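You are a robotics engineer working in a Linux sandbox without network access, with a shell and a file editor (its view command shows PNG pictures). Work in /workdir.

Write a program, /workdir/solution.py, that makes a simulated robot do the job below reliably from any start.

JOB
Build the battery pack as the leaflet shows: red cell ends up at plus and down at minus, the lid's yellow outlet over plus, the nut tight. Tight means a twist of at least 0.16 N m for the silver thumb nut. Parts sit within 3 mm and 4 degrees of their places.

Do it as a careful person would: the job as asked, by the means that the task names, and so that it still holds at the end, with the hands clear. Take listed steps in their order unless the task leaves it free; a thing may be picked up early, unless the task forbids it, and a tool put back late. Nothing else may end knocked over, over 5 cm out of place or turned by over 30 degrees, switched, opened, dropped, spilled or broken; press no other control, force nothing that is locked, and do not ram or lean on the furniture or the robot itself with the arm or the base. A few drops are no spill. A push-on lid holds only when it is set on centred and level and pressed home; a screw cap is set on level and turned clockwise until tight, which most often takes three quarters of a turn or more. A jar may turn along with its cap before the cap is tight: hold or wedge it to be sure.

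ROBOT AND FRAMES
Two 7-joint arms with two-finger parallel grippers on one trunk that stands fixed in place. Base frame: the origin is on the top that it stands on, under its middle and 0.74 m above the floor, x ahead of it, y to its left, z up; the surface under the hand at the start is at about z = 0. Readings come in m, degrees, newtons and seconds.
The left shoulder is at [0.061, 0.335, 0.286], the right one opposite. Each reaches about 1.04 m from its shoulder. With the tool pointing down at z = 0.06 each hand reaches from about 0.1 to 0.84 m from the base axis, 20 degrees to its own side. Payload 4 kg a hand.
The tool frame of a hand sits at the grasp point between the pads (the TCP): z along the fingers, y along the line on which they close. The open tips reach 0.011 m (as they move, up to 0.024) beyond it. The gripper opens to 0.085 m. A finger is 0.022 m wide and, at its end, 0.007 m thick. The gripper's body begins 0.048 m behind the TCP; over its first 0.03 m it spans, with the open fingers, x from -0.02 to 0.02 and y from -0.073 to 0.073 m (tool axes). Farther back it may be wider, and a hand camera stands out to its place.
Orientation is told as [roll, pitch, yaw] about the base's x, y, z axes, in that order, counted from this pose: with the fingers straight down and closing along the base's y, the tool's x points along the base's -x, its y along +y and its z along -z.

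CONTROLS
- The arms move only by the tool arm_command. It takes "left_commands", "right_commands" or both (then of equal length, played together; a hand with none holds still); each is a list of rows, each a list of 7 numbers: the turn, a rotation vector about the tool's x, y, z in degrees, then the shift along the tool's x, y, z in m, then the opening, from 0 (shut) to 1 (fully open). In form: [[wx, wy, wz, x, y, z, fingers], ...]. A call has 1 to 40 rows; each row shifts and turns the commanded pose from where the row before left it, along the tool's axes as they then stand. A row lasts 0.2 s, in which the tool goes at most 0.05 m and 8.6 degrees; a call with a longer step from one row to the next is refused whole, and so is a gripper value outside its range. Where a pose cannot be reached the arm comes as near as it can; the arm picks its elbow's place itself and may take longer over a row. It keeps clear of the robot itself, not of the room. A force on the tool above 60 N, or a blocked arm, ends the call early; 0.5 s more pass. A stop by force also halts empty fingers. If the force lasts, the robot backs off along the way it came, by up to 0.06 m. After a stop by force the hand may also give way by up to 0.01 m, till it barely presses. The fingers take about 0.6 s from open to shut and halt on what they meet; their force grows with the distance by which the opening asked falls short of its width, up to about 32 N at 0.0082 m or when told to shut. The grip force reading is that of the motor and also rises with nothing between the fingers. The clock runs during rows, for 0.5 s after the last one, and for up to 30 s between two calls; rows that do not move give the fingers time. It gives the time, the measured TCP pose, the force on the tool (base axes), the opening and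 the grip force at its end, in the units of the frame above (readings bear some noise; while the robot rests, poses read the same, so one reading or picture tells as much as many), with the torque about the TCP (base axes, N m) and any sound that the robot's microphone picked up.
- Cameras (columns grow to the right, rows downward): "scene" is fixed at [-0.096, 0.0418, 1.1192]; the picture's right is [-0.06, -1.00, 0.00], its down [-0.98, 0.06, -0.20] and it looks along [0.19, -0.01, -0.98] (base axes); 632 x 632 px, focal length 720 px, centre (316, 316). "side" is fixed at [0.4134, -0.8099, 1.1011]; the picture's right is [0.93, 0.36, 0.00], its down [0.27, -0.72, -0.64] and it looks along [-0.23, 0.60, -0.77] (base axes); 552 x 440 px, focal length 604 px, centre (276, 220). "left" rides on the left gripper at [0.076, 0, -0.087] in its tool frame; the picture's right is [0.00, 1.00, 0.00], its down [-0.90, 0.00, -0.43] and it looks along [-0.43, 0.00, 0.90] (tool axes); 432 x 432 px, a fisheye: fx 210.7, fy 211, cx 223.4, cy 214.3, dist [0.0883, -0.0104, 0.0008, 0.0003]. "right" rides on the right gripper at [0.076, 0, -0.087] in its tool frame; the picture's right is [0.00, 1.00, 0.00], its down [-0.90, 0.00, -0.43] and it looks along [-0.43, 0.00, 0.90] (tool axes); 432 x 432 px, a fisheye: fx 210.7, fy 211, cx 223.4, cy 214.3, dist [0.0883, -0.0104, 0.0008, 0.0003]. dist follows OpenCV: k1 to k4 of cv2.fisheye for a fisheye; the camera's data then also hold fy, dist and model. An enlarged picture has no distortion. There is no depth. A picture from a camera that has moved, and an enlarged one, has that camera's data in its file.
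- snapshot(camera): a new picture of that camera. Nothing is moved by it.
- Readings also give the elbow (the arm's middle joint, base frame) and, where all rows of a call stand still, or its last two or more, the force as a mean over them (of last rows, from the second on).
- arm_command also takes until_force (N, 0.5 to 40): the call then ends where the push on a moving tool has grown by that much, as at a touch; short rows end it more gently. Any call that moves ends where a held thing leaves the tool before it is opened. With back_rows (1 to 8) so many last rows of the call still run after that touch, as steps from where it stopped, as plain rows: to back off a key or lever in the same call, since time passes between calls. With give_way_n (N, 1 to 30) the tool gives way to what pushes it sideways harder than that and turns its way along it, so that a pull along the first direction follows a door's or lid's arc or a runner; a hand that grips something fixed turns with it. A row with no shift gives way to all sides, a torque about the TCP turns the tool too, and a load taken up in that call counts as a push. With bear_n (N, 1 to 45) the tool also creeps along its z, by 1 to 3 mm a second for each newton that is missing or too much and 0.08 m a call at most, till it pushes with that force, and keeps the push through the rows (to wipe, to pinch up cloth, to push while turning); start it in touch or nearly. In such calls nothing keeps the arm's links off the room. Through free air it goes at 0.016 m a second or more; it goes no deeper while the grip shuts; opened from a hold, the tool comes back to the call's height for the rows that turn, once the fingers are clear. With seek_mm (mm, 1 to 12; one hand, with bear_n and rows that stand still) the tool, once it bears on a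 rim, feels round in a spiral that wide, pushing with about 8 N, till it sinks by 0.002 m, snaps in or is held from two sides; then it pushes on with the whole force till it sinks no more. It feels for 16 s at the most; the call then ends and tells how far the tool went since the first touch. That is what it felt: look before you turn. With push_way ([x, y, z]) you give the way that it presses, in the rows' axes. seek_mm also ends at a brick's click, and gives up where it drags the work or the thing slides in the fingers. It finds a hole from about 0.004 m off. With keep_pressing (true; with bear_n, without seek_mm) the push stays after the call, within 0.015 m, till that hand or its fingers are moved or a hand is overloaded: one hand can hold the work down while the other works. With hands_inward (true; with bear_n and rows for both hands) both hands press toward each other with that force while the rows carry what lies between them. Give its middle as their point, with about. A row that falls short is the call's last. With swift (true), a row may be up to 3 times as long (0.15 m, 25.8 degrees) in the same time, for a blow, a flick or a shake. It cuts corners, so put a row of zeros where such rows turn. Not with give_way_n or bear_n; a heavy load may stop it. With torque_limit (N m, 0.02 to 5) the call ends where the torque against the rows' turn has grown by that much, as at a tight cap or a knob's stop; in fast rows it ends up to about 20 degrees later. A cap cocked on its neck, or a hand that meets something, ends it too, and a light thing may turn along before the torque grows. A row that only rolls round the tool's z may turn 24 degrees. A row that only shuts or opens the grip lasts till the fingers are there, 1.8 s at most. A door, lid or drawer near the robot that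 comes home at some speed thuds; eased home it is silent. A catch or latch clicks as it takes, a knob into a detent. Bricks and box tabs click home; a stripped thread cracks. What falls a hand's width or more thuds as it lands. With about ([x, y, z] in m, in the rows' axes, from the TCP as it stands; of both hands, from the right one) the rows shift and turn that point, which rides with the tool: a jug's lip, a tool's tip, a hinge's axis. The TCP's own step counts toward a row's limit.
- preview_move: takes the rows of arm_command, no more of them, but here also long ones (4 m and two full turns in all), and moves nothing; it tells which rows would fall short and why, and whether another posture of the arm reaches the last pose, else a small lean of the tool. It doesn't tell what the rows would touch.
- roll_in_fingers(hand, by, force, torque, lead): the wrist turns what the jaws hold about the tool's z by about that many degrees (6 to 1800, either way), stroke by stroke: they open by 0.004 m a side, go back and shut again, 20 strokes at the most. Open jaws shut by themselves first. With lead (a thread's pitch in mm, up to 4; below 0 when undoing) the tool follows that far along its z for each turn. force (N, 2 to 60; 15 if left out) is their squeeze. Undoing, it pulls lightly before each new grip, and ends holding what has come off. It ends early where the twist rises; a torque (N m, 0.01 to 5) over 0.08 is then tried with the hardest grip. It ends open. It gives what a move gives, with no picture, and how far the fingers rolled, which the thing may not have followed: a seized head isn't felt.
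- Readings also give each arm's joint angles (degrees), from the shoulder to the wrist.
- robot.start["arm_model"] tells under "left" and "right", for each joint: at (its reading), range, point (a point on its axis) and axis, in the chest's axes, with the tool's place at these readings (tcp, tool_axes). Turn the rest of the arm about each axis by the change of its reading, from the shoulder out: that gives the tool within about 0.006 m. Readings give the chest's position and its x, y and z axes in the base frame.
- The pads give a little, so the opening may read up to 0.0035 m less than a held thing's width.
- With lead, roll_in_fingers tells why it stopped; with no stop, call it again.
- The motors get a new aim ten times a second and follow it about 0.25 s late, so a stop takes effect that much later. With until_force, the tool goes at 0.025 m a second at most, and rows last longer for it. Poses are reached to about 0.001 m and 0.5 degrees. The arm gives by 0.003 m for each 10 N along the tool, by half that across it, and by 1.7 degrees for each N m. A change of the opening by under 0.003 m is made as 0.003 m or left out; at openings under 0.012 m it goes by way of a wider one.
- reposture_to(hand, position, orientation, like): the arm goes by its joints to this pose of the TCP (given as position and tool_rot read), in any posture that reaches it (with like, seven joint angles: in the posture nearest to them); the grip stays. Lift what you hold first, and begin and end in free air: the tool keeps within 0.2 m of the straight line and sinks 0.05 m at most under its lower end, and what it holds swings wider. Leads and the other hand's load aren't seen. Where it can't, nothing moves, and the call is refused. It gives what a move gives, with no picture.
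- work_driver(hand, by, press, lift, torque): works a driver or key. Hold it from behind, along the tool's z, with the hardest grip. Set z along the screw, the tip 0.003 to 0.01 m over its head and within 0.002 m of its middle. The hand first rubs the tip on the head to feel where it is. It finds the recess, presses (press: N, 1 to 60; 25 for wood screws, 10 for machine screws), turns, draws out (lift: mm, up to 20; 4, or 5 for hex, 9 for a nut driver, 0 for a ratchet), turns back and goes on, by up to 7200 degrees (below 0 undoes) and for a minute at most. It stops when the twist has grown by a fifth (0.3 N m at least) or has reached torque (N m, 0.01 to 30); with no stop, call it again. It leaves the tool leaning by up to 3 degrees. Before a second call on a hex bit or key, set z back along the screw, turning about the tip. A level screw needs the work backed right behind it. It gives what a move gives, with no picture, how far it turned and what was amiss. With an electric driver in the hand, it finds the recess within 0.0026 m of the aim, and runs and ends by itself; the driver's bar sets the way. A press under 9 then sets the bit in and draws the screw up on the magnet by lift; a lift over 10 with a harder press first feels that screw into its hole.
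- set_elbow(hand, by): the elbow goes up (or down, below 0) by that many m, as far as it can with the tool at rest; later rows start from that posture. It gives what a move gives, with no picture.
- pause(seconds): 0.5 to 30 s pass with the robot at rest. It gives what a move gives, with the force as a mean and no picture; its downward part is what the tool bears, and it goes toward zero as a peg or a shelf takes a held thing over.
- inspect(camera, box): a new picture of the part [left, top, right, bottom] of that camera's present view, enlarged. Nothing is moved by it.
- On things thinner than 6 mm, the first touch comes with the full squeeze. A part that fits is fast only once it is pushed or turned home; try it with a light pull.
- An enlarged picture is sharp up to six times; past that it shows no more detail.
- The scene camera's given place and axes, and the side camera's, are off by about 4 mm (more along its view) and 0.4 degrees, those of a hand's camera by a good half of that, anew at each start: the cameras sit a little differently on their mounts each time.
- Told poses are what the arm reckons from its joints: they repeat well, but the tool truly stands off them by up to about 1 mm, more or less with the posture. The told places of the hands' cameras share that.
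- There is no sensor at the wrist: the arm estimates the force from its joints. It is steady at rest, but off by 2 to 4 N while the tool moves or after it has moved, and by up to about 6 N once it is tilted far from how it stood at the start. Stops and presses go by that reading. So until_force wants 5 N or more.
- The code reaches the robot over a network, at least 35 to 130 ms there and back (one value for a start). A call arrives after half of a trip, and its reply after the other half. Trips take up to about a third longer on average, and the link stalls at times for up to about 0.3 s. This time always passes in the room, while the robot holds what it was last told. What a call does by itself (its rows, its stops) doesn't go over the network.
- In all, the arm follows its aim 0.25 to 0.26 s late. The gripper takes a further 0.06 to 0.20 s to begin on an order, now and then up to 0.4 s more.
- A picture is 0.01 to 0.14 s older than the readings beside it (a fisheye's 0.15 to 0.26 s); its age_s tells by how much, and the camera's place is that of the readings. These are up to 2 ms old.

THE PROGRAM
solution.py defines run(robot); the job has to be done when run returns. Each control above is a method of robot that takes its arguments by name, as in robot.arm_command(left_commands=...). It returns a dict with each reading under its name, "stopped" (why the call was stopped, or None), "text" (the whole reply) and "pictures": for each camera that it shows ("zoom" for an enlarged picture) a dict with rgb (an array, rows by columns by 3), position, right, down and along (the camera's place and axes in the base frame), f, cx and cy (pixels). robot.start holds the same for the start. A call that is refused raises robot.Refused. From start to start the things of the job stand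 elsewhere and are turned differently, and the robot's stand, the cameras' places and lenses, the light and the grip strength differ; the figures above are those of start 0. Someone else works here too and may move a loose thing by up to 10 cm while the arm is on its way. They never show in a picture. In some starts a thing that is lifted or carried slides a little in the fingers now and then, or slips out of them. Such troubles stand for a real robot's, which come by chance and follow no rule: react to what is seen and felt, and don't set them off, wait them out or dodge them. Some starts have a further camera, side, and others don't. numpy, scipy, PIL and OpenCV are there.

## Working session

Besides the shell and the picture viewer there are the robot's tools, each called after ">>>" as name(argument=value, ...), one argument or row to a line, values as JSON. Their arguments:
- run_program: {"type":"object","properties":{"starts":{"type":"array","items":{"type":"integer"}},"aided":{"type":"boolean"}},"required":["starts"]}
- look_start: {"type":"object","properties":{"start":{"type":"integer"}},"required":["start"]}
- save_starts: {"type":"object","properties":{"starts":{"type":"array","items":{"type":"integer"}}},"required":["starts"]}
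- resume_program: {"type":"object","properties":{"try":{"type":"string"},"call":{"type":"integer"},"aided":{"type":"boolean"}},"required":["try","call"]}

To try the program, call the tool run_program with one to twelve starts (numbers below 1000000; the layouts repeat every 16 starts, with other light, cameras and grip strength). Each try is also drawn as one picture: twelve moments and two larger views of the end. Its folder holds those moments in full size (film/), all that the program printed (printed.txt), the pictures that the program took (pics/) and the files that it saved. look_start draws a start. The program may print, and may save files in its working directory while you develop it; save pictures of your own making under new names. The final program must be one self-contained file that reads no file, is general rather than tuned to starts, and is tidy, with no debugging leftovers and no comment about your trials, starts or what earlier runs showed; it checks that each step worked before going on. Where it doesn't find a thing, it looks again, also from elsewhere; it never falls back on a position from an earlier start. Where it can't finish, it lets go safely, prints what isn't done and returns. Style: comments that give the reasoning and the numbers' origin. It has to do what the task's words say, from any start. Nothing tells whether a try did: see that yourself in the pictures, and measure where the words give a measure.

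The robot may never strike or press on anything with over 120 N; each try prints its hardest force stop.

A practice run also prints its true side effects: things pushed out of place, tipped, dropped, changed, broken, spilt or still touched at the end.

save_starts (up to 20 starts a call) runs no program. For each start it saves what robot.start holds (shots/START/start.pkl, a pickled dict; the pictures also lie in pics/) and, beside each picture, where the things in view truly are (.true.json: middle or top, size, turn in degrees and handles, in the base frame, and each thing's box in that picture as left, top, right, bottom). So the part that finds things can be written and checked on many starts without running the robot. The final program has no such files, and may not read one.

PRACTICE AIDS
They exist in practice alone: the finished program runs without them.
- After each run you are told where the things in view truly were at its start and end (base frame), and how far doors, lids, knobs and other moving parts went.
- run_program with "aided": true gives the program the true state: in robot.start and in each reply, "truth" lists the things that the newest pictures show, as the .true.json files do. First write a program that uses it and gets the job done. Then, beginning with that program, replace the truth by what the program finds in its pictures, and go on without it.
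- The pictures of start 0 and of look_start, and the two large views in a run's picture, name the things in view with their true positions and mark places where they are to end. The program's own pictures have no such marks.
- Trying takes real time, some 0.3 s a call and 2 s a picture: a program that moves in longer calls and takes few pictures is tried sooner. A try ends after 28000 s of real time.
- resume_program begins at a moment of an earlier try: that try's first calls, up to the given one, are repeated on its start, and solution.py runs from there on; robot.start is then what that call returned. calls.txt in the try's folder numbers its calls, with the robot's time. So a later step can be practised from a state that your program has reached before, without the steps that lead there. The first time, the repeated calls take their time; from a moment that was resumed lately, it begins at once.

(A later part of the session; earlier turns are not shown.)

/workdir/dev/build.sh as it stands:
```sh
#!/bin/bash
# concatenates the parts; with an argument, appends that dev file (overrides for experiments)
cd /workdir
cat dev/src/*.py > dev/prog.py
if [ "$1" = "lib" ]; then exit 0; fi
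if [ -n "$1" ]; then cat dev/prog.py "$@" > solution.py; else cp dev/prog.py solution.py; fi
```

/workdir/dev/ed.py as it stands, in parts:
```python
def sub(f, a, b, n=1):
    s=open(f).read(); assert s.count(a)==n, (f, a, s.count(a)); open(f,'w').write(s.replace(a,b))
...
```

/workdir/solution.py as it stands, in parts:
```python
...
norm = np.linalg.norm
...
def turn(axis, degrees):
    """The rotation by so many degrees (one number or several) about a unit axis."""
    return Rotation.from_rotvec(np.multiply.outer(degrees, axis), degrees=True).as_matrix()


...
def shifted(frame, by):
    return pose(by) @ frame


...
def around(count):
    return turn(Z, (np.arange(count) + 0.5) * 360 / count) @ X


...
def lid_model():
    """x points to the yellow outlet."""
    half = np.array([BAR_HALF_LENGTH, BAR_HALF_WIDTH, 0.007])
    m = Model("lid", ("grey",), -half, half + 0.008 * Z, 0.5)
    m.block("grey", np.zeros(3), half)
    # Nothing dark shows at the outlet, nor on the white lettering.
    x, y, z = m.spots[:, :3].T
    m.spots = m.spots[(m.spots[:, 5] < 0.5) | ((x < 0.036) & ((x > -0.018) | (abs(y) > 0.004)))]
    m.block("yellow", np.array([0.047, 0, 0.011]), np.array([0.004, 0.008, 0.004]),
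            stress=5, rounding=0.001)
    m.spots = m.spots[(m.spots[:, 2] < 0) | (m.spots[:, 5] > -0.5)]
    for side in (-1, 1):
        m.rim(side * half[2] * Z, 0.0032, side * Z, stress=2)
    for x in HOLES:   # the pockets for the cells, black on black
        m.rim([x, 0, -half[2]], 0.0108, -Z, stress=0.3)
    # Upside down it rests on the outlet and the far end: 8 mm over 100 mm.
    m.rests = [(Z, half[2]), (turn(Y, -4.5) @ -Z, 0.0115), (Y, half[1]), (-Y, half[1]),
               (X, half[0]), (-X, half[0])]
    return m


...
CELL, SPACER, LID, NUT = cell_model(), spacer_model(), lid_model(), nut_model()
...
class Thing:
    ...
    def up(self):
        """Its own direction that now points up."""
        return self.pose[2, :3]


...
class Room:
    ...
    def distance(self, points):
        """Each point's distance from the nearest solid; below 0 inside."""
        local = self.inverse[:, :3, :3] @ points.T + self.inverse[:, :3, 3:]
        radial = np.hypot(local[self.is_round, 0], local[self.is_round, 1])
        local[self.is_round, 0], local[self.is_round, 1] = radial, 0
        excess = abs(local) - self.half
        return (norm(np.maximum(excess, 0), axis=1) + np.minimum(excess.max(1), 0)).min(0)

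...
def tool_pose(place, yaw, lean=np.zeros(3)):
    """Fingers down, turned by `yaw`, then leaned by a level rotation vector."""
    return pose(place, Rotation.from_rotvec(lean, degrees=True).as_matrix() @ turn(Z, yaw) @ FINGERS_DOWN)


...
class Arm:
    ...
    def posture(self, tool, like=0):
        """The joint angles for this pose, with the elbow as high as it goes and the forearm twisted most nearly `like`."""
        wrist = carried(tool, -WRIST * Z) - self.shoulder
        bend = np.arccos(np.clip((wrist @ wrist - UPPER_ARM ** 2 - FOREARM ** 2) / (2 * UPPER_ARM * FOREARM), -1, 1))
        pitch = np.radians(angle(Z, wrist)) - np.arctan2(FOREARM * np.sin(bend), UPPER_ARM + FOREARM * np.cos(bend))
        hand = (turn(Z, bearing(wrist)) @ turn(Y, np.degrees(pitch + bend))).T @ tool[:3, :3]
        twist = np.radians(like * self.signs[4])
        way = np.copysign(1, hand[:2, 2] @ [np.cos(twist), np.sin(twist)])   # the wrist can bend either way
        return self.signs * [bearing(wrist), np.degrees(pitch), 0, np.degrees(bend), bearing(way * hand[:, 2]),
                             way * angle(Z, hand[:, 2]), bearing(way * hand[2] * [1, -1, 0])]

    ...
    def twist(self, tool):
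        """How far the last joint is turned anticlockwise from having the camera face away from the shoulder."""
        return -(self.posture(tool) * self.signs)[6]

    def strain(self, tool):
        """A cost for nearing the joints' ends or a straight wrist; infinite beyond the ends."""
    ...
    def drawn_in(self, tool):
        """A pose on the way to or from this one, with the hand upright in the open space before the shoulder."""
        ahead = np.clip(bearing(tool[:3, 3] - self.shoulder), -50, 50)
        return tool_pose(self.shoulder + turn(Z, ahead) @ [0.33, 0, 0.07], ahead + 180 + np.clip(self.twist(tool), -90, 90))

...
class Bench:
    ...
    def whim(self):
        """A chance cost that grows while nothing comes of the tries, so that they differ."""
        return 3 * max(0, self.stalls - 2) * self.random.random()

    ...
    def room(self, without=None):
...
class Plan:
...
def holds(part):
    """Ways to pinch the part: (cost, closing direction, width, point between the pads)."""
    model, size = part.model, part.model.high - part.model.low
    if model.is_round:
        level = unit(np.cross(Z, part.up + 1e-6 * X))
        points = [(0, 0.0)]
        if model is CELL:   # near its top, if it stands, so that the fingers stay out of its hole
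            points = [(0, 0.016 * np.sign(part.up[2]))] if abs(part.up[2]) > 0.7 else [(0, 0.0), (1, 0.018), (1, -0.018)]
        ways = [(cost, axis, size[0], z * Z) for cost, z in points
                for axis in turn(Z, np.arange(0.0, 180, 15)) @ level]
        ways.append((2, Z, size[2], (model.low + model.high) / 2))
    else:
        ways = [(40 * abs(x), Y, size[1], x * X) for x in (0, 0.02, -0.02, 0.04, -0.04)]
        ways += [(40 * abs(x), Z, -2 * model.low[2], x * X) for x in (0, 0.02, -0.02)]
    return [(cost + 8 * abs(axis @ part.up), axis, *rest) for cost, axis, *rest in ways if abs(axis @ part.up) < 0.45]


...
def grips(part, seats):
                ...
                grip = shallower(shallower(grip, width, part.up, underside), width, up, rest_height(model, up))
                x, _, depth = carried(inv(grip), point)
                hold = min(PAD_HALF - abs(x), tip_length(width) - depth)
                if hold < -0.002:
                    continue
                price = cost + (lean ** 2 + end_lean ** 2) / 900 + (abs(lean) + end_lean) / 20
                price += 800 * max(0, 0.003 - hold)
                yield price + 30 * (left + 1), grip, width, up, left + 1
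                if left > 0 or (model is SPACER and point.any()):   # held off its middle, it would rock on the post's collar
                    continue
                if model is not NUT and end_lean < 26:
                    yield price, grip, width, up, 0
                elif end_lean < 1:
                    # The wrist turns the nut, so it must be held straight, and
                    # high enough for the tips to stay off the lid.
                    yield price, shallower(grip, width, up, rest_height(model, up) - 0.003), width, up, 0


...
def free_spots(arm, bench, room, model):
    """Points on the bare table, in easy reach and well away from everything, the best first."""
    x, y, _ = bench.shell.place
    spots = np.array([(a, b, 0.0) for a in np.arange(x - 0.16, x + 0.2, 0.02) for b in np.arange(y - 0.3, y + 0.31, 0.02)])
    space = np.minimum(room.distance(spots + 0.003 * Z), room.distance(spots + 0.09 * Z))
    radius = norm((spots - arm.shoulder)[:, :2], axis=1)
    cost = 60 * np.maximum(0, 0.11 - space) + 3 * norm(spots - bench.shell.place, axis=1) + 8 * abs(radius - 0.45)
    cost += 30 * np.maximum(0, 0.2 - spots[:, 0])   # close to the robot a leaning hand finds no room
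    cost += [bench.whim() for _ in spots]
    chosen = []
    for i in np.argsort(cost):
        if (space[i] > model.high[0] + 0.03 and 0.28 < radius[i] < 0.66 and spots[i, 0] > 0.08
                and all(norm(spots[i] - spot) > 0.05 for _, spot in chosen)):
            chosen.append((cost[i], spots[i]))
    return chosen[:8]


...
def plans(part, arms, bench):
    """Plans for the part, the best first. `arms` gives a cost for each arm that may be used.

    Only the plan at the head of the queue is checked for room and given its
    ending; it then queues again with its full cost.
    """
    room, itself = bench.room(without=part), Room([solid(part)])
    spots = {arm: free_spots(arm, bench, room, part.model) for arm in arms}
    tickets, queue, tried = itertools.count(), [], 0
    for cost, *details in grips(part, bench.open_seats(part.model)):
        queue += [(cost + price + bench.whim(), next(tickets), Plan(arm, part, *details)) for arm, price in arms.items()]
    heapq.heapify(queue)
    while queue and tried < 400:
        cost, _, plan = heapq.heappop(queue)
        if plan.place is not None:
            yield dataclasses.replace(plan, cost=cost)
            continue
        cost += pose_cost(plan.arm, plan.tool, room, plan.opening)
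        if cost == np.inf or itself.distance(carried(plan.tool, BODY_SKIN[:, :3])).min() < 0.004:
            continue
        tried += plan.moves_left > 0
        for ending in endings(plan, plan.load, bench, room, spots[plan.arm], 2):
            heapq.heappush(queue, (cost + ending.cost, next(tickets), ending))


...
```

```bash
cd /workdir; cat dev/src/60_job.py
```

```text
# ----------------------------------------------------------------------- job

PROOF = 0.2         # N m; a quarter more than the 0.16 that count as tight
MOST_STEPS = 60     # a smooth run takes 10
MOST_SEARCHES = 3   # of the whole table in vain, each from other sides
HALF_TURN = pose(rotation=turn(Z, 180))


def extent(model):
    """Half the side of a picture that shows all of the model."""
    return 0.012 + (model.high - model.low).max() / 2


def refined(view, part):
    """The resting part's pose to a fraction of a millimetre."""
    play = 0.7 * (part.floor > 0)   # a cell can lean a little in its hole
    guesses = [part]
    if part.model is LID and part.up[2] < -0.9:   # with its outlet underneath, only its slope tells its ends apart
        guesses.append(dataclasses.replace(part, pose=nudged(part.pose, np.r_[0, 0, 0, 0, 0, 180])))
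    level = max((fit(guess, [view], (0.003, 0.003, 0.0002, play, play, 5), reach=0.002)[0] for guess in guesses),
                key=lambda thing: snugness(view, thing))
    if part.floor > 0:
        return level
    # It may be propped on something; a freer fit is always a little snugger, so it has to be far better.
    rough = search(view, part, (0.004, 0.004, 0, 12, 12, 12), grounded=True)
    propped, _ = fit(rough, [view], (0.002, 0.002, 0.002, 3, 3, 3), reach=0.002)
    return propped if snugness(view, propped) > 1.7 * snugness(view, level) else level


def as_resting(views, part):
    """The way of resting on the part's support that agrees best with views from different sides."""
    model, pixel = part.model, views[0].project(part.place)[0]
    support = part.place[2] - min(model.rests, key=lambda rest: abs(rest[0][2] - part.up[2]))[1]
    trials = [search(views[0], Thing(model, pose(views[0].at_height(pixel, support + height), resting(up))),
                     (0.004, 0.004, 0, 0, 0, 180 * (abs(up[2]) < 1))) for up, height in model.rests]
    return max(trials, key=lambda trial: min(view.match(trial) for view in views))


def as_held(view, load, tool):
    """The load as it now sits in the fingers; it can slide along the pads and pivot between them."""
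    axes, model = tool[:3, :3], load.model
    before = Thing(model, tool @ load.pose)
    kept, _ = fit(before, [view], (0.001, 0.0005, 0.0002, 0.3, 0.3, 0.3), axes, reach=0.002)
    guesses = [before] + [search(view, before, (slide, 0, slide, 0, 2000 * slide, 0), axes)
                          for slide in (0.0015, 0.003, 0.005, 0.008, 0.012)]
    slid = [fit(guess, [view], (0.004, 0.0005, 0.004, 0.4, 6, 0.4), axes)[0] for guess in guesses]
    # One picture tells depth and tilt less well than they were known on the
    # table, so these are kept unless a change fits plainly better.
    held = max([kept, *slid], key=lambda thing: snugness(view, thing) * (1.2 if thing is kept else 1))
    if view.match(held) < 0.5 * model.least:
        return None
    if model.is_round:   # it keeps its roll, which the fit has lost
        held.pose = pose(held.place, swing(before.pose[:3, 2], held.pose[:3, 2]) @ before.pose[:3, :3])
    return Thing(model, inv(tool) @ held.pose)


def height_over_seat(view, seat, shell):
    """How far the part's higher end stands above its seat, or None if none is there the right way round."""
    expected, axes = seated_at(seat, shell), shell.pose[:3, :3]
    if seat.model is SPACER:   # the cells stand 11 mm out of it
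        rim = (CELL_RADIUS + 0.001) * around(16)
        for x in HOLES:
            view.hide(carried(shell.pose, np.vstack([rim + [x, 0, z] for z in (0.033, 0.044)])))
    play = 0 if seat.model.is_round else 1   # a bar can rock and turn a little on the post
    guesses = expected, search(view, expected, (0.0003, 0.0003, 0.003, 0, 2 * play, play), axes)
    fits = [fit(guess, [view], (0.0003, 0.0003, 0.002, 1, 1 + play, 1), axes, reach=0.002)[0] for guess in guesses]
    found = max(fits, key=lambda thing: snugness(view, thing))
    if view.match(found) < 0.45 * seat.model.least or apart(found.pose, expected.pose) > 0.002:
        return None
    return (spine(found) - spine(expected))[:, 2].max() if play else found.place[2] - expected.place[2]


def plus_lead(view, shell):
    """By how much the red plus signs agree better with this pose of the shell than with it turned round."""
    side = carried(inv(shell), view.eye)[1]
    if abs(side) < 0.04:   # the signs are on the long faces
        return 0
    marks = np.array([(x + dx, np.sign(side) * BAR_HALF_WIDTH, z)
                      for x in HOLES[::2] for dx in (-0.002, 0, 0.002) for z in (-0.008, -0.010, -0.012)])
    return view.colour("red", carried(shell, marks)) - view.colour("red", carried(shell, marks * [-1, 1, 1]))


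class Job:
    def __init__(self, robot):
        self.rig, self.bench = Rig(robot), Bench()
        self.arm = None        # the one at work
        self.is_tight = False
        self.vain_searches = 0

    # Getting about.

    def workers(self):
        """The arms that can reach round the shell, the nearest first."""
        if not self.bench.shell:
            return self.rig.arms
        reach = {arm: norm(arm.shoulder - self.bench.shell.place) for arm in self.rig.arms}
        return sorted((arm for arm in reach if reach[arm] <= max(0.68, min(reach.values()))), key=reach.get)

    def calibrated(self):
        return [arm for arm in self.rig.arms if arm.shell]

    def park(self, arm):
        """Takes the hand up and away from the shell, out of the way of the cameras and the other arm."""
        away = -45 * np.sign((self.bench.shell.place[1] if self.bench.shell else 0) - arm.shoulder[1])
        goal = tool_pose(arm.shoulder + turn(Z, away) @ [0.33, 0, 0.07], away + 180)
        if apart(arm.aim, goal) > 0.01:
            arm.travel(goal, self.bench.room())

    def park_both(self):
        for arm in self.rig.arms * 2:   # one may have to wait for the other
            self.park(arm)

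    def use(self, arm):
        for other in self.rig.arms:
            if other is not arm:
                self.park(other)
        self.arm = arm

    def go_over(self, goal):
        room = self.bench.room()
        if not self.arm.travel(self.arm.hover(goal, room, self.arm.outline()), room):
            raise Setback(f"the {self.arm.side} arm found no way to its goal")

    # Looking.

    def look_down(self, point, distance, half, yaw):
        """A view by the empty hand from above the point, as near the given yaw as is easy."""
        arm, room = self.arm, self.bench.room()
        if arm.opening < FULL_OPENING:
            arm.rise(room)
            arm.set_fingers(FULL_OPENING)
        tools = [arm.hover(tool, room, arm.outline()) for tool in aimed_at(point, distance, arm, yaw)]
        tools.sort(key=lambda tool: arm.strain(tool) + abs(wrapped(yaw_of(tool) - yaw)) / 30
                   + angle(tool[:3, 2], -Z) / 5 + 30 * tool[2, 3])
        for tool in tools[:12]:
            if arm.travel(tool, room):
                return arm.camera.look(point, half)
        return None

    def views(self):
        """Views of the work area, ever more thorough: by the fixed cameras, then by hand from two sides."""
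        shell, latest = self.bench.shell, (self.arm or self.rig.arms[0]).aim[:3, 3]
        if not shell:
            yield from (camera.look_wide() for camera in self.rig.cameras)
        self.park_both()
        middle = shell.place * [1, 1, 0] if shell else 0.28 * X
        for camera in self.rig.cameras:
            for dy in (-0.19, 0.19) if shell else (-0.55, -0.19, 0.19, 0.55):
                yield camera.look(middle + [0.03, dy, 0], 0.27)
        span = 0.3 if shell else 0.7
        spots = [middle + [dx, dy, 0] for dx in (-0.11, 0.11) for dy in np.arange(-span, span + 0.1, 0.2)]
        spins = np.array([0, 100]) - 70 * self.vain_searches
        for spin, spot in itertools.product(spins, sorted(spots, key=lambda p: norm(p - latest))):
            self.use(min(self.workers(), key=lambda arm: abs(norm((spot - arm.shoulder)[:2]) - 0.4)))
            yield self.look_down(spot, 0.3, 0.18, bearing(spot - self.arm.shoulder) + 180 + spin)

    def survey(self, is_enough):
        for view in filter(None, self.views()):
            self.bench.note(view)
            if is_enough():
                return

    def lost(self, model):
        self.vain_searches += 1
        return Setback(f"the {model.name} is nowhere to be seen")

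    def find_shell(self):
        for view in filter(None, self.views()):
            found = detect(view, SHELL)
            if found and found[0].match > SHELL.least:
                self.bench.shell = shell = found[0]
                break
        else:
            raise self.lost(SHELL)
        self.park_both()
        for camera in self.rig.cameras:
            view = camera.look(shell.place, 0.12)
            for found in detect(view, SHELL)[:1] if view else []:
                if found.match > SHELL.least:
                    camera.gains = view.balance(found)
            if not self.bench.leaflets:
                self.bench.note_leaflets(camera.look_wide())
        self.survey(self.bench.is_complete)

    def calibrate(self, arm):
        """Measures the shell from all sides, and with it the camera's mount, and reads the signs.

        Opposite views cancel the mount's sideways error; two heights tell its
        tilt from its shift.
        """
        self.use(arm)
        shell, views, guides = self.bench.shell, [], []
        row = bearing(shell.pose[:3, 0])
        for quarter in sorted(range(4), key=lambda k: arm.twist(tool_pose(shell.place, row + 90 * k))):
            view = self.look_down(shell.place, 0.09 if quarter % 2 else 0.17, 0.08, row + 90 * quarter)
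            for found in detect(view, SHELL, expected=[shell.place], most=2)[:1] if view else []:
                if found.match > SHELL.least:
                    views.append(view)
                    guides.append(found.pose if found.pose[:3, 0] @ shell.pose[:3, 0] > 0 else found.pose @ HALF_TURN)
        lead = sum(plus_lead(view, guide) for view, guide in zip(views, guides))
        if len(views) < 3 or abs(lead) < 0.15:
            raise Setback(f"the {arm.side} camera did not show the shell and its signs clearly")
        shell, mount = fit(Thing(SHELL, guides[0]), views, (0.01, 0.01, 0, 0, 0, 3),
                           mount_doubt=(0.002, 0.002, 0.002, 0.3, 0.3, 0.3), guides=guides)
        arm.camera.mount, arm.camera.gains = mount, views[0].balance(Thing(SHELL, guides[0]))
        arm.shell = self.bench.shell = Thing(SHELL, shell.pose if lead > 0 else shell.pose @ HALF_TURN)

    def look_closely(self, part, yaw):
        """The part as the hand sees it from close by; it is followed if it has been moved."""
        bench, model = self.bench, part.model
        for distance, half, spin in ((0.1, 0.085, 0), (0.2, 0.16, 0), (0.1, 0.085, 90), (0.1, 0.085, -90)):
            view = self.look_down(part.place, distance, half, yaw + spin)
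            seen = [thing for thing in bench.note(view, close=True) if thing.model is model] if view else []
            if seen:
                nearest = min(seen, key=lambda thing: apart(thing.pose, part.pose) - 0.1 * thing.match)
                if half < 0.1 and apart(nearest.pose, part.pose) < 0.03:
                    if model is NUT:   # from one side it looks much the same upside down or leaning
                        other = self.look_down(nearest.place, distance, half, yaw_of(self.arm.aim) + 150)
                        nearest.pose = as_resting([view, other or view], nearest).pose
                    nearest.pose = refined(view, nearest).pose
                    return nearest
                part = nearest
        bench.forget(part)
        bench.mirages.append(part)
        raise Setback(f"no {model.name} is where one seemed to be")

    def heights(self, seats):
        """How high the parts that show at these seats stand over them."""
        arm = self.arm
        middle = carried(arm.shell.pose, np.mean([seat.place for seat in seats], axis=0))
        view = self.look_down(middle, 0.05, 0.075, yaw_of(arm.aim))
        if view is None:
            raise Setback("the pack could not be looked at")
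        heights = {seat: height_over_seat(view, seat, arm.shell) for seat in seats}
        return {seat: height for seat, height in heights.items() if height is not None}

    def review(self, seats):
        """Looks at the pack, notes which of these seats are filled, and returns how high their parts stand."""
        heights = self.heights(seats)
        if heights.get(SPACER_SEAT, 0) > 0.002:   # askew by 2.5 degrees or more
            self.level_spacer()
            heights = self.heights(seats)
        heights = {seat: height for seat, height in heights.items()
                   if -0.003 < height < 0.003 + THREAD * (seat is NUT_SEAT)}
        if any(seat not in self.bench.filled for seat in heights):
            self.bench.stalls = 0
        self.bench.filled = [seat for seat in self.bench.filled if seat not in seats] + list(heights)
        return heights

    # Handling.

    def choose(self, model):
        """A plan for the next part of this kind, made from a close look by the arm that carries it out."""
        bench = self.bench
        if not bench.candidates(model):
            self.survey(lambda: bench.candidates(model))
        prices = {arm: 2 * (arm is not self.arm) + bench.whim() for arm in self.calibrated()}
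        options = [(part, next(plans(part, prices, bench), None)) for part in bench.candidates(model)]
        # A part in the shell blocks a seat, and one that stands free is the most easily upset.
        options.sort(key=lambda pair: (not inside(bench.shell, pair[0].place),
                                       pair[1].moves_left if pair[1] else np.inf, pair[0].floor))
        for part, rough in options:
            for arm in sorted(prices, key=lambda a: norm(a.shoulder - part.place) - bool(rough and rough.arm is a)):
                self.use(arm)
                part = self.look_closely(part, yaw_of(rough.tool if rough else arm.aim))
                for plan in itertools.islice(plans(part, {arm: 0}, bench), 30):
                    if is_feasible(plan, bench):
                        return plan
            if part.floor < 0:
                self.drag(part)
                raise Setback(f"the {model.name} could not be taken where it lay")
        raise Setback(f"no {model.name} can be taken") if options else self.lost(model)

    def drag(self, part):
        """Draws a part that is hemmed in, or too near a shoulder, into the open."""
        options = [option for arm in self.calibrated() for option in drags(part, arm, self.bench) if option[0] < 100]
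        if not options:
            return
        _, arm, start, shift = min(options, key=lambda option: option[0])
        self.use(arm)
        arm.set_fingers(0)
        self.go_over(start)
        if arm.lower(shifted(start, -0.004 * Z)):
            arm.press(straight(arm.aim, shifted(arm.aim, shift), 0.005))
            part.pose = shifted(part.pose, shift)

    def pick(self, plan):
        arm, part, name = plan.arm, plan.part, plan.part.model.name
        arm.set_fingers(plan.opening)
        self.go_over(plan.tool)
        self.bench.forget(part)   # from here on it is either taken or has to be sought anew
        # A last look from just above tells whether it still lies there.
        if arm.lower(shifted(plan.tool, 0.03 * Z)):
            raise Setback(f"the hand met something over the {name}")
        arm.move([arm.aim])
        view = arm.camera.look(part.place, extent(part.model))
        if view:
            seen = search(view, part, (0.002, 0.002, 0, 0, 0, 2))
            if seen.match < 0.6 * part.model.least or apart(seen.pose, part.pose) > 0.004:
                raise Setback(f"the {name} is no longer where it was")
        if arm.lower(plan.tool) and arm.tool[2, 3] > plan.tool[2, 3] + 0.003:
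            raise Setback(f"the hand met something at the {name}")
        if not arm.grip(plan.width):
            raise Setback(f"the fingers did not close on the {name}")
        # The pads square and centre the part; only its place along them depends on where the hand stopped.
        arm.load = plan.load
        arm.load.place[::2] = carried(inv(arm.tool), part.place)[::2]
        arm.rise(self.bench.room())

    def measure_load(self, goal):
        """Measures the load on the way to the goal, where bare table lies behind it in the picture."""
        arm, room = self.arm, self.bench.room()
        above = arm.hover(goal, room, arm.outline())
        eye, points = carried(above, arm.camera.frame[:3, 3]), spine(Thing(arm.load.model, above @ arm.load.pose))
        behind = eye + (points - eye) * np.minimum((eye[2] - 0.02) / np.maximum(eye[2] - points[:, 2:], 0.01), 3)
        offsets = sorted((radius * way for radius in (0.05, 0.08) for way in around(8)), key=lambda offset: (
            arm.strain(shifted(above, offset)) + 30 * norm(offset) - 200 * min(room.distance(behind + offset).min(), 0.03)))
        for offset in offsets[:4]:
            if arm.travel(arm.hover(shifted(above, offset), room, arm.outline()), room):
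                view = arm.camera.look(carried(arm.tool, arm.load.place), extent(arm.load.model))
                load = view and as_held(view, arm.load, arm.tool)
                if load:
                    arm.load = load
                    return True
        return False

    def adapted(self, plan, may_seat):
        """The plan with the best ending for the load as it now sits in the fingers."""
        arm, bench = plan.arm, self.bench
        room, load = bench.room(), arm.load
        spots = free_spots(arm, bench, room, load.model)
        options = [plan] * (may_seat and not plan.moves_left)
        options += [dataclasses.replace(plan, up=up, moves_left=1) for up in (plan.up, plan.part.up)]
        for option in options:
            found = endings(option, load, bench, room, spots, 12)
            if option.moves_left:
                found.sort(key=lambda ending: outlook(ending, load, self.calibrated(), bench))
            for ending in found:
                if arm.way_to(arm.hover(ending.release(load), room, arm.outline()), room, arm.outline()):
                    return ending
        raise Setback(f"there is no place to put the {load.model.name}")

    def set_in(self, plan):
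        """Lowers the load to its place; tells whether it went all the way down."""
        arm, goal = plan.arm, plan.release(plan.arm.load)
        self.go_over(goal)
        arm.lower(shifted(goal, -0.008 * Z))
        if plan.seat and arm.tool[2, 3] > goal[2, 3] + 0.003:   # on a rim: feel for the hole
            arm.press([arm.aim] * 2, seek_mm=3)
        # A nut that is upside down finds no thread and sinks further.
        return (-0.005 if plan.seat is NUT_SEAT else -np.inf) < arm.tool[2, 3] - goal[2, 3] < 0.003

    def level_spacer(self):
        """Pushes each end of the spacer down to its height, with the fingertips astride the outer cell."""
        arm, width = self.arm, 2 * CELL_RADIUS + 0.003
        row = bearing(arm.shell.pose[:3, 0])
        arm.set_fingers(width)
        for x in (HOLES[0], HOLES[-1]):
            # The tips' edges are rounded, so they go 1 mm lower than the spacer's top.
            place = carried(arm.shell.pose, SPACER_SEAT.place + [x, 0, SPACER.high[2] + tip_length(width) - 0.001])
            tool = min((tool_pose(place, row + side) for side in (0, 180)), key=arm.strain)
            self.go_over(tool)
            arm.lower(tool)

    def move_part(self, model):
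        """Takes one part to its seat, or to a free spot from which it can be taken better."""
        plan = self.choose(model)
        self.pick(plan)
        arm, bench = plan.arm, self.bench
        for attempt in range(5):
            measured = self.measure_load(plan.release(arm.load))
            plan = self.adapted(plan, may_seat=measured and attempt < 3)
            if self.set_in(plan):
                break
            arm.rise(bench.room())
        else:
            raise Setback(f"the {model.name} would not go down")
        if plan.seat is NUT_SEAT:
            self.start_thread()
        part = Thing(model, arm.tool @ arm.load.pose)
        arm.set_fingers(plan.opening)
        if not plan.seat:
            bench.loose.append(part)
        elif not self.review([plan.seat]):
            raise Setback(f"the {model.name} is not in its seat")

    # The nut.

    def start_thread(self):
        """Turns the held nut clockwise about the post, by enough for it to stay on."""
        post, aim = pose(self.arm.shell.place), self.arm.aim
        self.arm.follow([post @ pose(-PITCH * a / 360 * Z, turn(Z, -a)) @ inv(post) @ aim for a in range(8, 160, 8)])

    def turn_nut(self, height, degrees, torque):
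        """Rolls the nut, which stands so high over its seat; tells whether the twist rose to the torque."""
        arm, width = self.arm, 2 * NUT.high[0]
        # The tips reach 6 mm below the disc's middle, which leaves 4.5 mm to the lid.
        place = carried(arm.shell.pose, NUT_SEAT.place) + (height + tip_length(width) - 0.006) * Z
        arm.set_fingers(width + 2 * SIDE_GAP)
        if norm(arm.aim[:3, 3] - place) < 0.008:
            arm.move(straight(arm.aim, tool_pose(place, yaw_of(arm.aim))))
        else:
            grip = tool_pose(place, bearing(place - arm.shoulder) + 180 + 60)
            self.go_over(grip)
            if arm.lower(grip):
                raise Setback("the hand met something at the nut")
        stopped = self.rig.call("roll_in_fingers", hand=arm.side, by=degrees, force=60, torque=torque,
                                lead=np.copysign(1000 * PITCH, degrees))
        arm.aim = arm.tool
        return stopped is not None and "twist" in stopped

    def nut_height(self):
        height = self.review([NUT_SEAT]).get(NUT_SEAT)
        if height is None:
            raise Setback("the nut is not on the post")
        return max(height, 0)

    def tighten(self):
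        """Runs the nut down, in two goes or more, and pulls it tight."""
        before = self.nut_height()
        is_stiff = self.turn_nut(before, 1260, PROOF)
        height = self.nut_height()
        if not is_stiff:
            if height > before - PITCH:
                raise Setback("the nut does not go down")
        elif height > 0.002:   # it may be cross-threaded: back to the thread's start
            self.turn_nut(height, -360 * max(1, (THREAD - height) / PITCH), 1)
            raise Setback("the nut stopped short of the lid")
        else:
            # The wrist feels the twist somewhat early, so it is asked for about twice what is
            # needed. Weak pads slip before that; the proof shows that the nut bears enough.
            for torque in (0.3, 0.3, 0.3):
                self.turn_nut(0, 60, torque)
            if not self.turn_nut(0, 60, PROOF):
                raise Setback("the nut does not bear the twist")
            self.is_tight = self.nut_height() < 0.002

    # The whole.

    def let_go(self):
        """Opens the hand, after lowering what it holds onto whatever is below, and lifts it clear."""
        arm = self.arm
        if arm is None:
            return
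        if arm.load:
            arm.lower(shifted(arm.aim, -(lowest(arm.aim, arm.outline()) + 0.003) * Z))
        if arm.ordered == 0:
            arm.set_fingers(max(arm.opening, arm.reading("grip_width")) + 2 * SIDE_GAP)
        arm.rise(self.bench.room())

    def take_stock(self):
        """After a setback a part may have fallen anywhere, also into its seat."""
        if self.arm and self.arm.shell:
            self.review(self.bench.open_seats(self.bench.due()) or [NUT_SEAT])
            self.survey(self.bench.is_complete)

    def step(self):
        if self.bench.shell is None:
            return self.find_shell()
        # Both arms have to measure the shell while its holes still show.
        for arm in self.workers()[::-1]:
            if not arm.shell and not self.bench.filled:
                return self.calibrate(arm)
        self.bench.stalls += 1
        return self.move_part(self.bench.due()) if self.bench.due() else self.tighten()

    def undone(self):
        missing = [f"{len(self.bench.open_seats(model))} x {model.name} not in place"
                   for model in PARTS if self.bench.open_seats(model)]
        return missing + ["the nut not tightened"] * (not self.is_tight)


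def attempt(robot, action):
    """Tells whether the action went through."""
    try:
        action()
    except (Setback, robot.Refused) as setback:
        print(f"Setback: {setback}")
        return False
    return True


def run(robot):
    job = Job(robot)
    for _ in range(MOST_STEPS):
        if not attempt(robot, job.step):
            attempt(robot, job.let_go)
            attempt(robot, job.take_stock)
        if job.is_tight or job.vain_searches == MOST_SEARCHES:
            break
    attempt(robot, job.let_go)
    attempt(robot, job.park_both)
    print("Not done: " + "; ".join(job.undone()) if job.undone() else "The pack is built and the nut is tight.")
```

```bash
cd /workdir; cat dev/ed.py; awk 'length>120{print FILENAME":"FNR": "length}' dev/src/*.py
python3 - <<'E'
import sys; sys.path.insert(0,'dev')
from ed import *
sub(M,"x, y, z = m.spots[:, :3].T\n","x, y = m.spots[:, :2].T\n")
sub(A,'''        """The joint angles for this pose, with the elbow as high as it goes and the forearm twisted most nearly `like`."""''',
'''        """The joint angles for this pose, with the elbow highest and the forearm twisted most nearly `like`."""''')
sub(A,'''        return tool_pose(self.shoulder + turn(Z, ahead) @ [0.33, 0, 0.07], ahead + 180 + np.clip(self.twist(tool), -90, 90))''',
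'''        yaw = ahead + 180 + np.clip(self.twist(tool), -90, 90)
        return tool_pose(self.shoulder + turn(Z, ahead) @ [0.33, 0, 0.07], yaw)''')
sub(P,'''        if model is CELL:   # near its top, if it stands, so that the fingers stay out of its hole
            points = [(0, 0.016 * np.sign(part.up[2]))] if abs(part.up[2]) > 0.7 else [(0, 0.0), (1, 0.018), (1, -0.018)]
''','''        if model is CELL and abs(part.up[2]) > 0.7:   # near its top, so that the fingers stay out of its hole
            points = [(0, 0.016 * np.sign(part.up[2]))]
        elif model is CELL:
            points += [(1, 0.018), (1, -0.018)]
''')
sub(P,'''                if left > 0 or (model is SPACER and point.any()):   # held off its middle, it would rock on the post's collar
                    continue
''','''                # A spacer that is held off its middle would rock on the post's collar.
                if left > 0 or (model is SPACER and point.any()):
                    continue
''')
sub(P,'''    spots = np.array([(a, b, 0.0) for a in np.arange(x - 0.16, x + 0.2, 0.02) for b in np.arange(y - 0.3, y + 0.31, 0.02)])
''','''    spots = np.array([(a, b, 0.0) for a in np.arange(x - 0.16, x + 0.2, 0.02)
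                      for b in np.arange(y - 0.3, y + 0.31, 0.02)])
''')
sub(P,'''        queue += [(cost + price + bench.whim(), next(tickets), Plan(arm, part, *details)) for arm, price in arms.items()]
''','''        queue += [(cost + price + bench.whim(), next(tickets), Plan(arm, part, *details))
                  for arm, price in arms.items()]
''')
sub(J,'''        offsets = sorted((radius * way for radius in (0.05, 0.08) for way in around(8)), key=lambda offset: (
            arm.strain(shifted(above, offset)) + 30 * norm(offset) - 200 * min(room.distance(behind + offset).min(), 0.03)))
        for offset in offsets[:4]:
''','''        offsets = [radius * way for radius in (0.05, 0.08) for way in around(8)]
        offsets.sort(key=lambda offset: arm.strain(shifted(above, offset)) + 30 * norm(offset)
                     - 200 * min(room.distance(behind + offset).min(), 0.03))
        for offset in offsets[:4]:
''')
E
awk 'length>120{print FILENAME":"FNR": "length}' dev/src/*.py; dev/build.sh; python3 -c "import ast;ast.parse(open('solution.py').read())"; rm -rf dev/src_v4; cp -r dev/src dev/src_v4; cat dev/debug.py
```

```text
def sub(f, a, b, n=1):
    s=open(f).read(); assert s.count(a)==n, (f, a, s.count(a)); open(f,'w').write(s.replace(a,b))
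R='/workdir/dev/src/'
H,M,V,A,B,P,J=[R+n for n in '00_head.py 10_models.py 20_vision.py 30_arm.py 40_bench.py 50_plan.py 60_job.py'.split()]
D='/workdir/dev/debug.py'
dev/src/30_arm.py:155: 123
dev/src/30_arm.py:237: 124
dev/src/50_plan.py:68: 121
dev/src/50_plan.py:115: 125
dev/src/50_plan.py:152: 123
dev/src/50_plan.py:204: 121
dev/src/60_job.py:317: 124


# ======================= dev overlay =======================
import time as _time, pickle as _pickle, os as _os
_S = dict(n=0, rig=None, truth=None, t0=_time.time())
np.set_printoptions(suppress=True, linewidth=200)
_NAMES={'cell':'green cell','spacer':'blue cell spacer','lid':'black contact lid','nut':'silver thumb nut','shell':'white pack shell','rack':'wooden cell rack','leaflet':'leaflet'}
_LOG = None
def _log(*a):
    global _LOG
    if _LOG is None: _LOG = open('log.txt','a')
    print('[%5.1f c%d r%3.0f]' % (_S['rig'].readings['time'], _S.get('calls',0), _time.time()-_S['t0']), *a, flush=True, file=_LOG)
def _mm(v): return np.round(np.asarray(v)*1000,1)
def _T(t): return 'None' if t is None else '%s m%.2f %s up%s b%.1f' % (t.model.name, t.match, _mm(t.place), np.round(t.up,2), bearing(t.pose[:3,0]))
def _true(t):
    c=[q for q in _S['truth'] or [] if q['name']==_NAMES[t.model.name]]
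    if not c: return ''
    q=min(c,key=lambda q:norm(q['centre']-t.place)); return '| true %s tilt %s yaw %s'%(q['centre'],q['tilt'],q['yaw'])
def _draw(view, things, tag):
    im=np.clip(view.rgb,0,255).astype(np.uint8)[:,:,::-1].copy(); im[view.shown==0]=im[view.shown==0]//2+np.uint8([0,0,50])
    for t in things:
        if t is None: continue
        at=facing(t.model,t.pose,view.eye); e=t.model.edges; P=carried(at,e[:,:3]); tw=view.eye-P
        vis=(np.maximum(*[(e[:,i:i+3]@at[:3,:3].T*tw).sum(1) for i in(6,9)])>0)&(P[:,2]>t.floor)
        for u,v in np.clip(view.project(P[vis]),-99,9999): cv2.circle(im,(int(round(u)),int(round(v))),1,(0,255,255),-1)
        u,v=view.project(t.place)[0]; cv2.putText(im,'%s %.2f'%(t.model.name[:2],t.match),(int(np.clip(u,0,im.shape[1]-70))+8,int(np.clip(v,15,im.shape[0]))),cv2.FONT_HERSHEY_SIMPLEX,.5,(255,0,255),2)
    cv2.putText(im,'%d %s'%(view.n,tag),(5,im.shape[0]-8),cv2.FONT_HERSHEY_SIMPLEX,.6,(255,255,0),2)
    cv2.imwrite('v%03d_%s.jpg'%(view.n,tag),im)
def _wrap(owner, name, after=None, before=None):
    f = globals()[name] if owner is None else getattr(owner, name)
    def g(*a, **k):
        if before: before(*a, **k)
        r = f(*a, **k)
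        if after: after(r, *a, **k)
        return r
    if owner is None: globals()[name] = g
    else: setattr(owner, name, g)
class _Spy:
    def __init__(s, robot): s.__dict__['r'] = robot
    def __getattr__(s, name):
        f = getattr(s.r, name)
        if name in ('start', 'Refused'): return f
        def g(**k):
            _S['calls'] = _S.get('calls', 0) + 1
            try: r = f(**k)
            except s.r.Refused as e: _log('  REFUSED', name, e, k if name == 'reposture_to' else ''); raise
            if name == 'inspect': _S['truth'] = r.get('truth'); _S['pic'] = r['pictures']['zoom']
            if name == 'preview_move' and 'every row is in reach' not in r['text']: _log('  preview:', r['text'][:170].replace('\n',' '))
            if r.get('stopped') or 'seek_mm' in k:
                h = 'left' if 'left_commands' in k else 'right'
                _log('  stop:', str(r.get('stopped')).replace('stopped in ','').replace('on the tool changed by as much as was asked; the commanded pose now lies on the row','')[:50], r[h+'_position'], 'F', r[h+'_wrist_force'], 'T', r[h+'_wrist_torque'], 'w', r[h+'_grip_width'])
            if name == 'reposture_to':
                h = k['hand']; dq = np.array(r[h+'_joint angles'])-k['like']
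                if abs(dq).max() > 25: _log('  posture', h, np.round(r[h+'_joint angles']), 'want', np.round(k['like']))
            for l in r.get('text','').split('\n'):
                if name != 'preview_move' and name != 'inspect' and l and not l.startswith(('left_','right_','chest','time','stopped','stops so far','right joints','left joints','fingers rolled','strokes')): _log('  text:', l[:200])
            return r
        return g
def _keep(view, cam, box, focus):
    _S['n'] += 1; view.n = _S['n']; _S['view'] = view
    pic = dict(_S['pic']); ok, png = cv2.imencode('.png', np.asarray(pic['rgb'])); pic['rgb'] = png
    _pickle.dump(dict(pic=pic, focus=focus, mount=cam.mount, gains=cam.gains, blinds=cam.blinds(), truth=_S['truth'], camera=cam.name,
                      tool=cam.arm.tool if cam.arm else None, load=(cam.arm.load.model.name, cam.arm.load.pose) if cam.arm and cam.arm.load else None,
                      shell=cam.arm.shell.pose if cam.arm and cam.arm.shell else None), open('v%03d.pkl' % view.n, 'wb'))
_wrap(Camera, 'enlarged', _keep)
_wrap(Rig, '__init__', lambda r, s, robot: _S.update(rig=s))
def _noted(r, s, view, close=False):
    _draw(view, r + [s.rack], 'close' if close else 'survey')
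    _log(' note v%d' % view.n, ' '.join('%s%.2f(%d,%d,%d)' % (t.model.name[0], t.match, *(t.place*1000)) for t in r), 'complete' if s.is_complete() else '')
_wrap(Bench, 'note', _noted)
_wrap(Bench, 'note_leaflets', lambda r, s, view: (_draw(view, s.leaflets+[s.shell], 'leaf'), _log(' leaflets', [_T(t) for t in s.leaflets])))
_wrap(None, 'refined', lambda r, view, part: _log(' refined v%d' % view.n, _T(r), _true(r)))
def _held(r, view, load, tool):
    if r is None: _log(' held v%d None' % view.n); _draw(view, [Thing(load.model, tool@load.pose)], 'heldnone'); return
    t = Thing(r.model, tool@r.pose); t.match = r.match = view.match(t); _draw(view, [t], 'held')
    _log(' held v%d %s m%.2f d%s turn%s' % (view.n, r.model.name, r.match, _mm(r.place-load.place), np.round(turn_vector(swing(load.pose[:3,2], r.pose[:3,2])),1)), _mm(t.place), _true(t))
_wrap(None, 'as_held', _held)
def _seat(r, view, seat, shell):
    t = seated_at(seat, shell); t.pose = shifted(t.pose, (r or 0)*Z); t.match = view.match(t); _draw(view, [t], 'seat')
    _log(' seat v%d %s h=%s m%.2f' % (view.n, seat.model.name, None if r is None else round(r*1000,1), t.match), _true(t))
_wrap(None, 'height_over_seat', _seat)
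_wrap(None, 'plus_lead', lambda r, view, shell: (_draw(view, [Thing(SHELL, shell, view.match(Thing(SHELL, shell)))], 'calib'), _S.setdefault('lead', []).append(round(float(r),2))))
_wrap(Job, 'calibrate', lambda r, s, arm: _log('calibrated', arm.side, _T(arm.shell), 'mount', _mm(arm.camera.mount[:3,3]), np.round(turn_vector(arm.camera.mount[:3,:3]),2), 'gains', np.round(arm.camera.gains,2), 'lead', _S.pop('lead'), _true(arm.shell)))
def lean_of(tool): return np.array([angle(tool[:3,2], -Z)])
def _P(p):
    rel = p.release(p.load)
    return '%s %s left=%d pick yaw %.0f lean %.0f tw %.0f z %.1f -> %s yaw %.0f lean %.0f tw %.0f' % (p.arm.side, p.part.model.name, p.moves_left, yaw_of(p.tool), norm(lean_of(p.tool)), p.arm.twist(p.tool), p.tool[2,3]*1000, _mm(p.place), yaw_of(rel), norm(lean_of(rel)), p.arm.twist(rel))
_wrap(Job, 'choose', lambda r, s, model: _log('PLAN', _P(r)))
_wrap(Job, 'adapted', lambda r, s, plan, may_seat: (r.place is not plan.place and (norm(r.place-plan.place)>1e-6 or r.across != plan.across)) and _log('ADAPTED', _P(r)))
_wrap(Job, 'pick', lambda r, s, plan: _log(' picked w', plan.arm.reading('grip_width'), 'N', plan.arm.reading('grasp_force'), 'q', plan.arm.reading('joint angles')))
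_wrap(Job, 'set_in', lambda r, s, plan: _log(' set_in', r, 'off', _mm(plan.arm.tool[:3,3]-plan.release(plan.arm.load)[:3,3])))
def _turned(r, s, h, deg, torque):
    q = s.rig.readings; yaw = None
    if _S['truth'] is not None:
        yaw = [(t['yaw'], t['centre'][2], t['tilt']) for t in s.rig.robot.r.inspect(camera=s.arm.side, box=[150,200,300,350])['truth'] if 'thumb' in t['name']]; _S['calls'] += 1
    _log(' turn_nut h%.1f by %.0f torque %.2f ->' % (h*1000, deg, torque), r, q.get('fingers rolled'), q.get('strokes'), yaw, q[s.arm.side+'_position'], q[s.arm.side+'_joint angles'])
_wrap(Job, 'turn_nut', _turned)
_wrap(Arm, 'travel', lambda r, s, goal, room: r or _log('  no way', s.side, _mm(s.aim[:3,3]), '->', _mm(goal[:3,3]), np.round(s.posture(goal))))
_wrap(Setback, '__init__', lambda r, s, why: _log('SETBACK', why))
_MODELS = {m.name: m for m in (CELL, SPACER, LID, NUT, SHELL, RACK, LEAFLET)}
def _pk(t): return None if t is None else (t.model.name, t.pose, t.match, t.floor)
def _un(t): return None if t is None else Thing(_MODELS[t[0]], *t[1:])
def _dump(job):
    b, st = job.bench, job.rig.robot.start
    start = _S.get('start') or {k: v for k, v in st.items() if k != 'truth'}
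    if not _os.path.exists('start0.pkl'): _pickle.dump(start, open('start0.pkl', 'wb'))
    _pickle.dump(dict(shell=_pk(b.shell), rack=_pk(b.rack), leaflets=[_pk(t) for t in b.leaflets], loose=[_pk(t) for t in b.loose],
        filled=[SEATS.index(s) for s in b.filled], mirages=[_pk(t) for t in b.mirages], arm=job.arm and job.arm.side,
        arms=[(a.aim, a.opening, a.ordered, _pk(a.load), _pk(a.shell), a.camera.mount, a.camera.gains) for a in job.rig.arms],
        gains=[c.gains for c in job.rig.cameras], readings={k: v for k, v in job.rig.readings.items() if k not in ('pictures', 'truth')}),
        open('state_%d.pkl' % _S.get('calls', 0), 'wb'))
    _log('STEP', 'filled', sorted(SEATS.index(s) for s in b.filled), 'loose', ' '.join('%s%.2f(%d,%d,%d)' % (t.model.name[0], t.match, *(t.place*1000)) for t in b.loose))
_wrap(Job, 'step', before=_dump)
def _restore(job, s):
    b = job.bench
    b.shell, b.rack = _un(s['shell']), _un(s['rack']); b.leaflets, b.loose, b.mirages = ([_un(t) for t in s[k]] for k in ('leaflets', 'loose', 'mirages'))
    b.filled = [SEATS[i] for i in s['filled']]; job.arm = {a.side: a for a in job.rig.arms}.get(s['arm'])
    for a, v in zip(job.rig.arms, s['arms']):
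        a.aim, a.opening, a.ordered = v[:3]; a.load, a.shell = _un(v[3]), _un(v[4]); a.camera.mount, a.camera.gains = v[5:]
    for c, g in zip(job.rig.cameras, s['gains']): c.gains = g
    job.rig.readings = s['readings']
RESUME = None   # (run folder, call)
_plain_run = run
def run(robot):
    spy = _Spy(robot)
    if RESUME:
        folder = '/workdir/runs/' + RESUME[0]
        spy.__dict__['start'] = _S['start'] = _pickle.load(open(folder + '/start0.pkl', 'rb')); _S['calls'] = RESUME[1]
        state = _pickle.load(open(folder + '/state_%d.pkl' % RESUME[1], 'rb'))
        _wrap(Job, '__init__', lambda r, s, robot: _restore(s, state))
    _plain_run(spy)
    _log('END')
```

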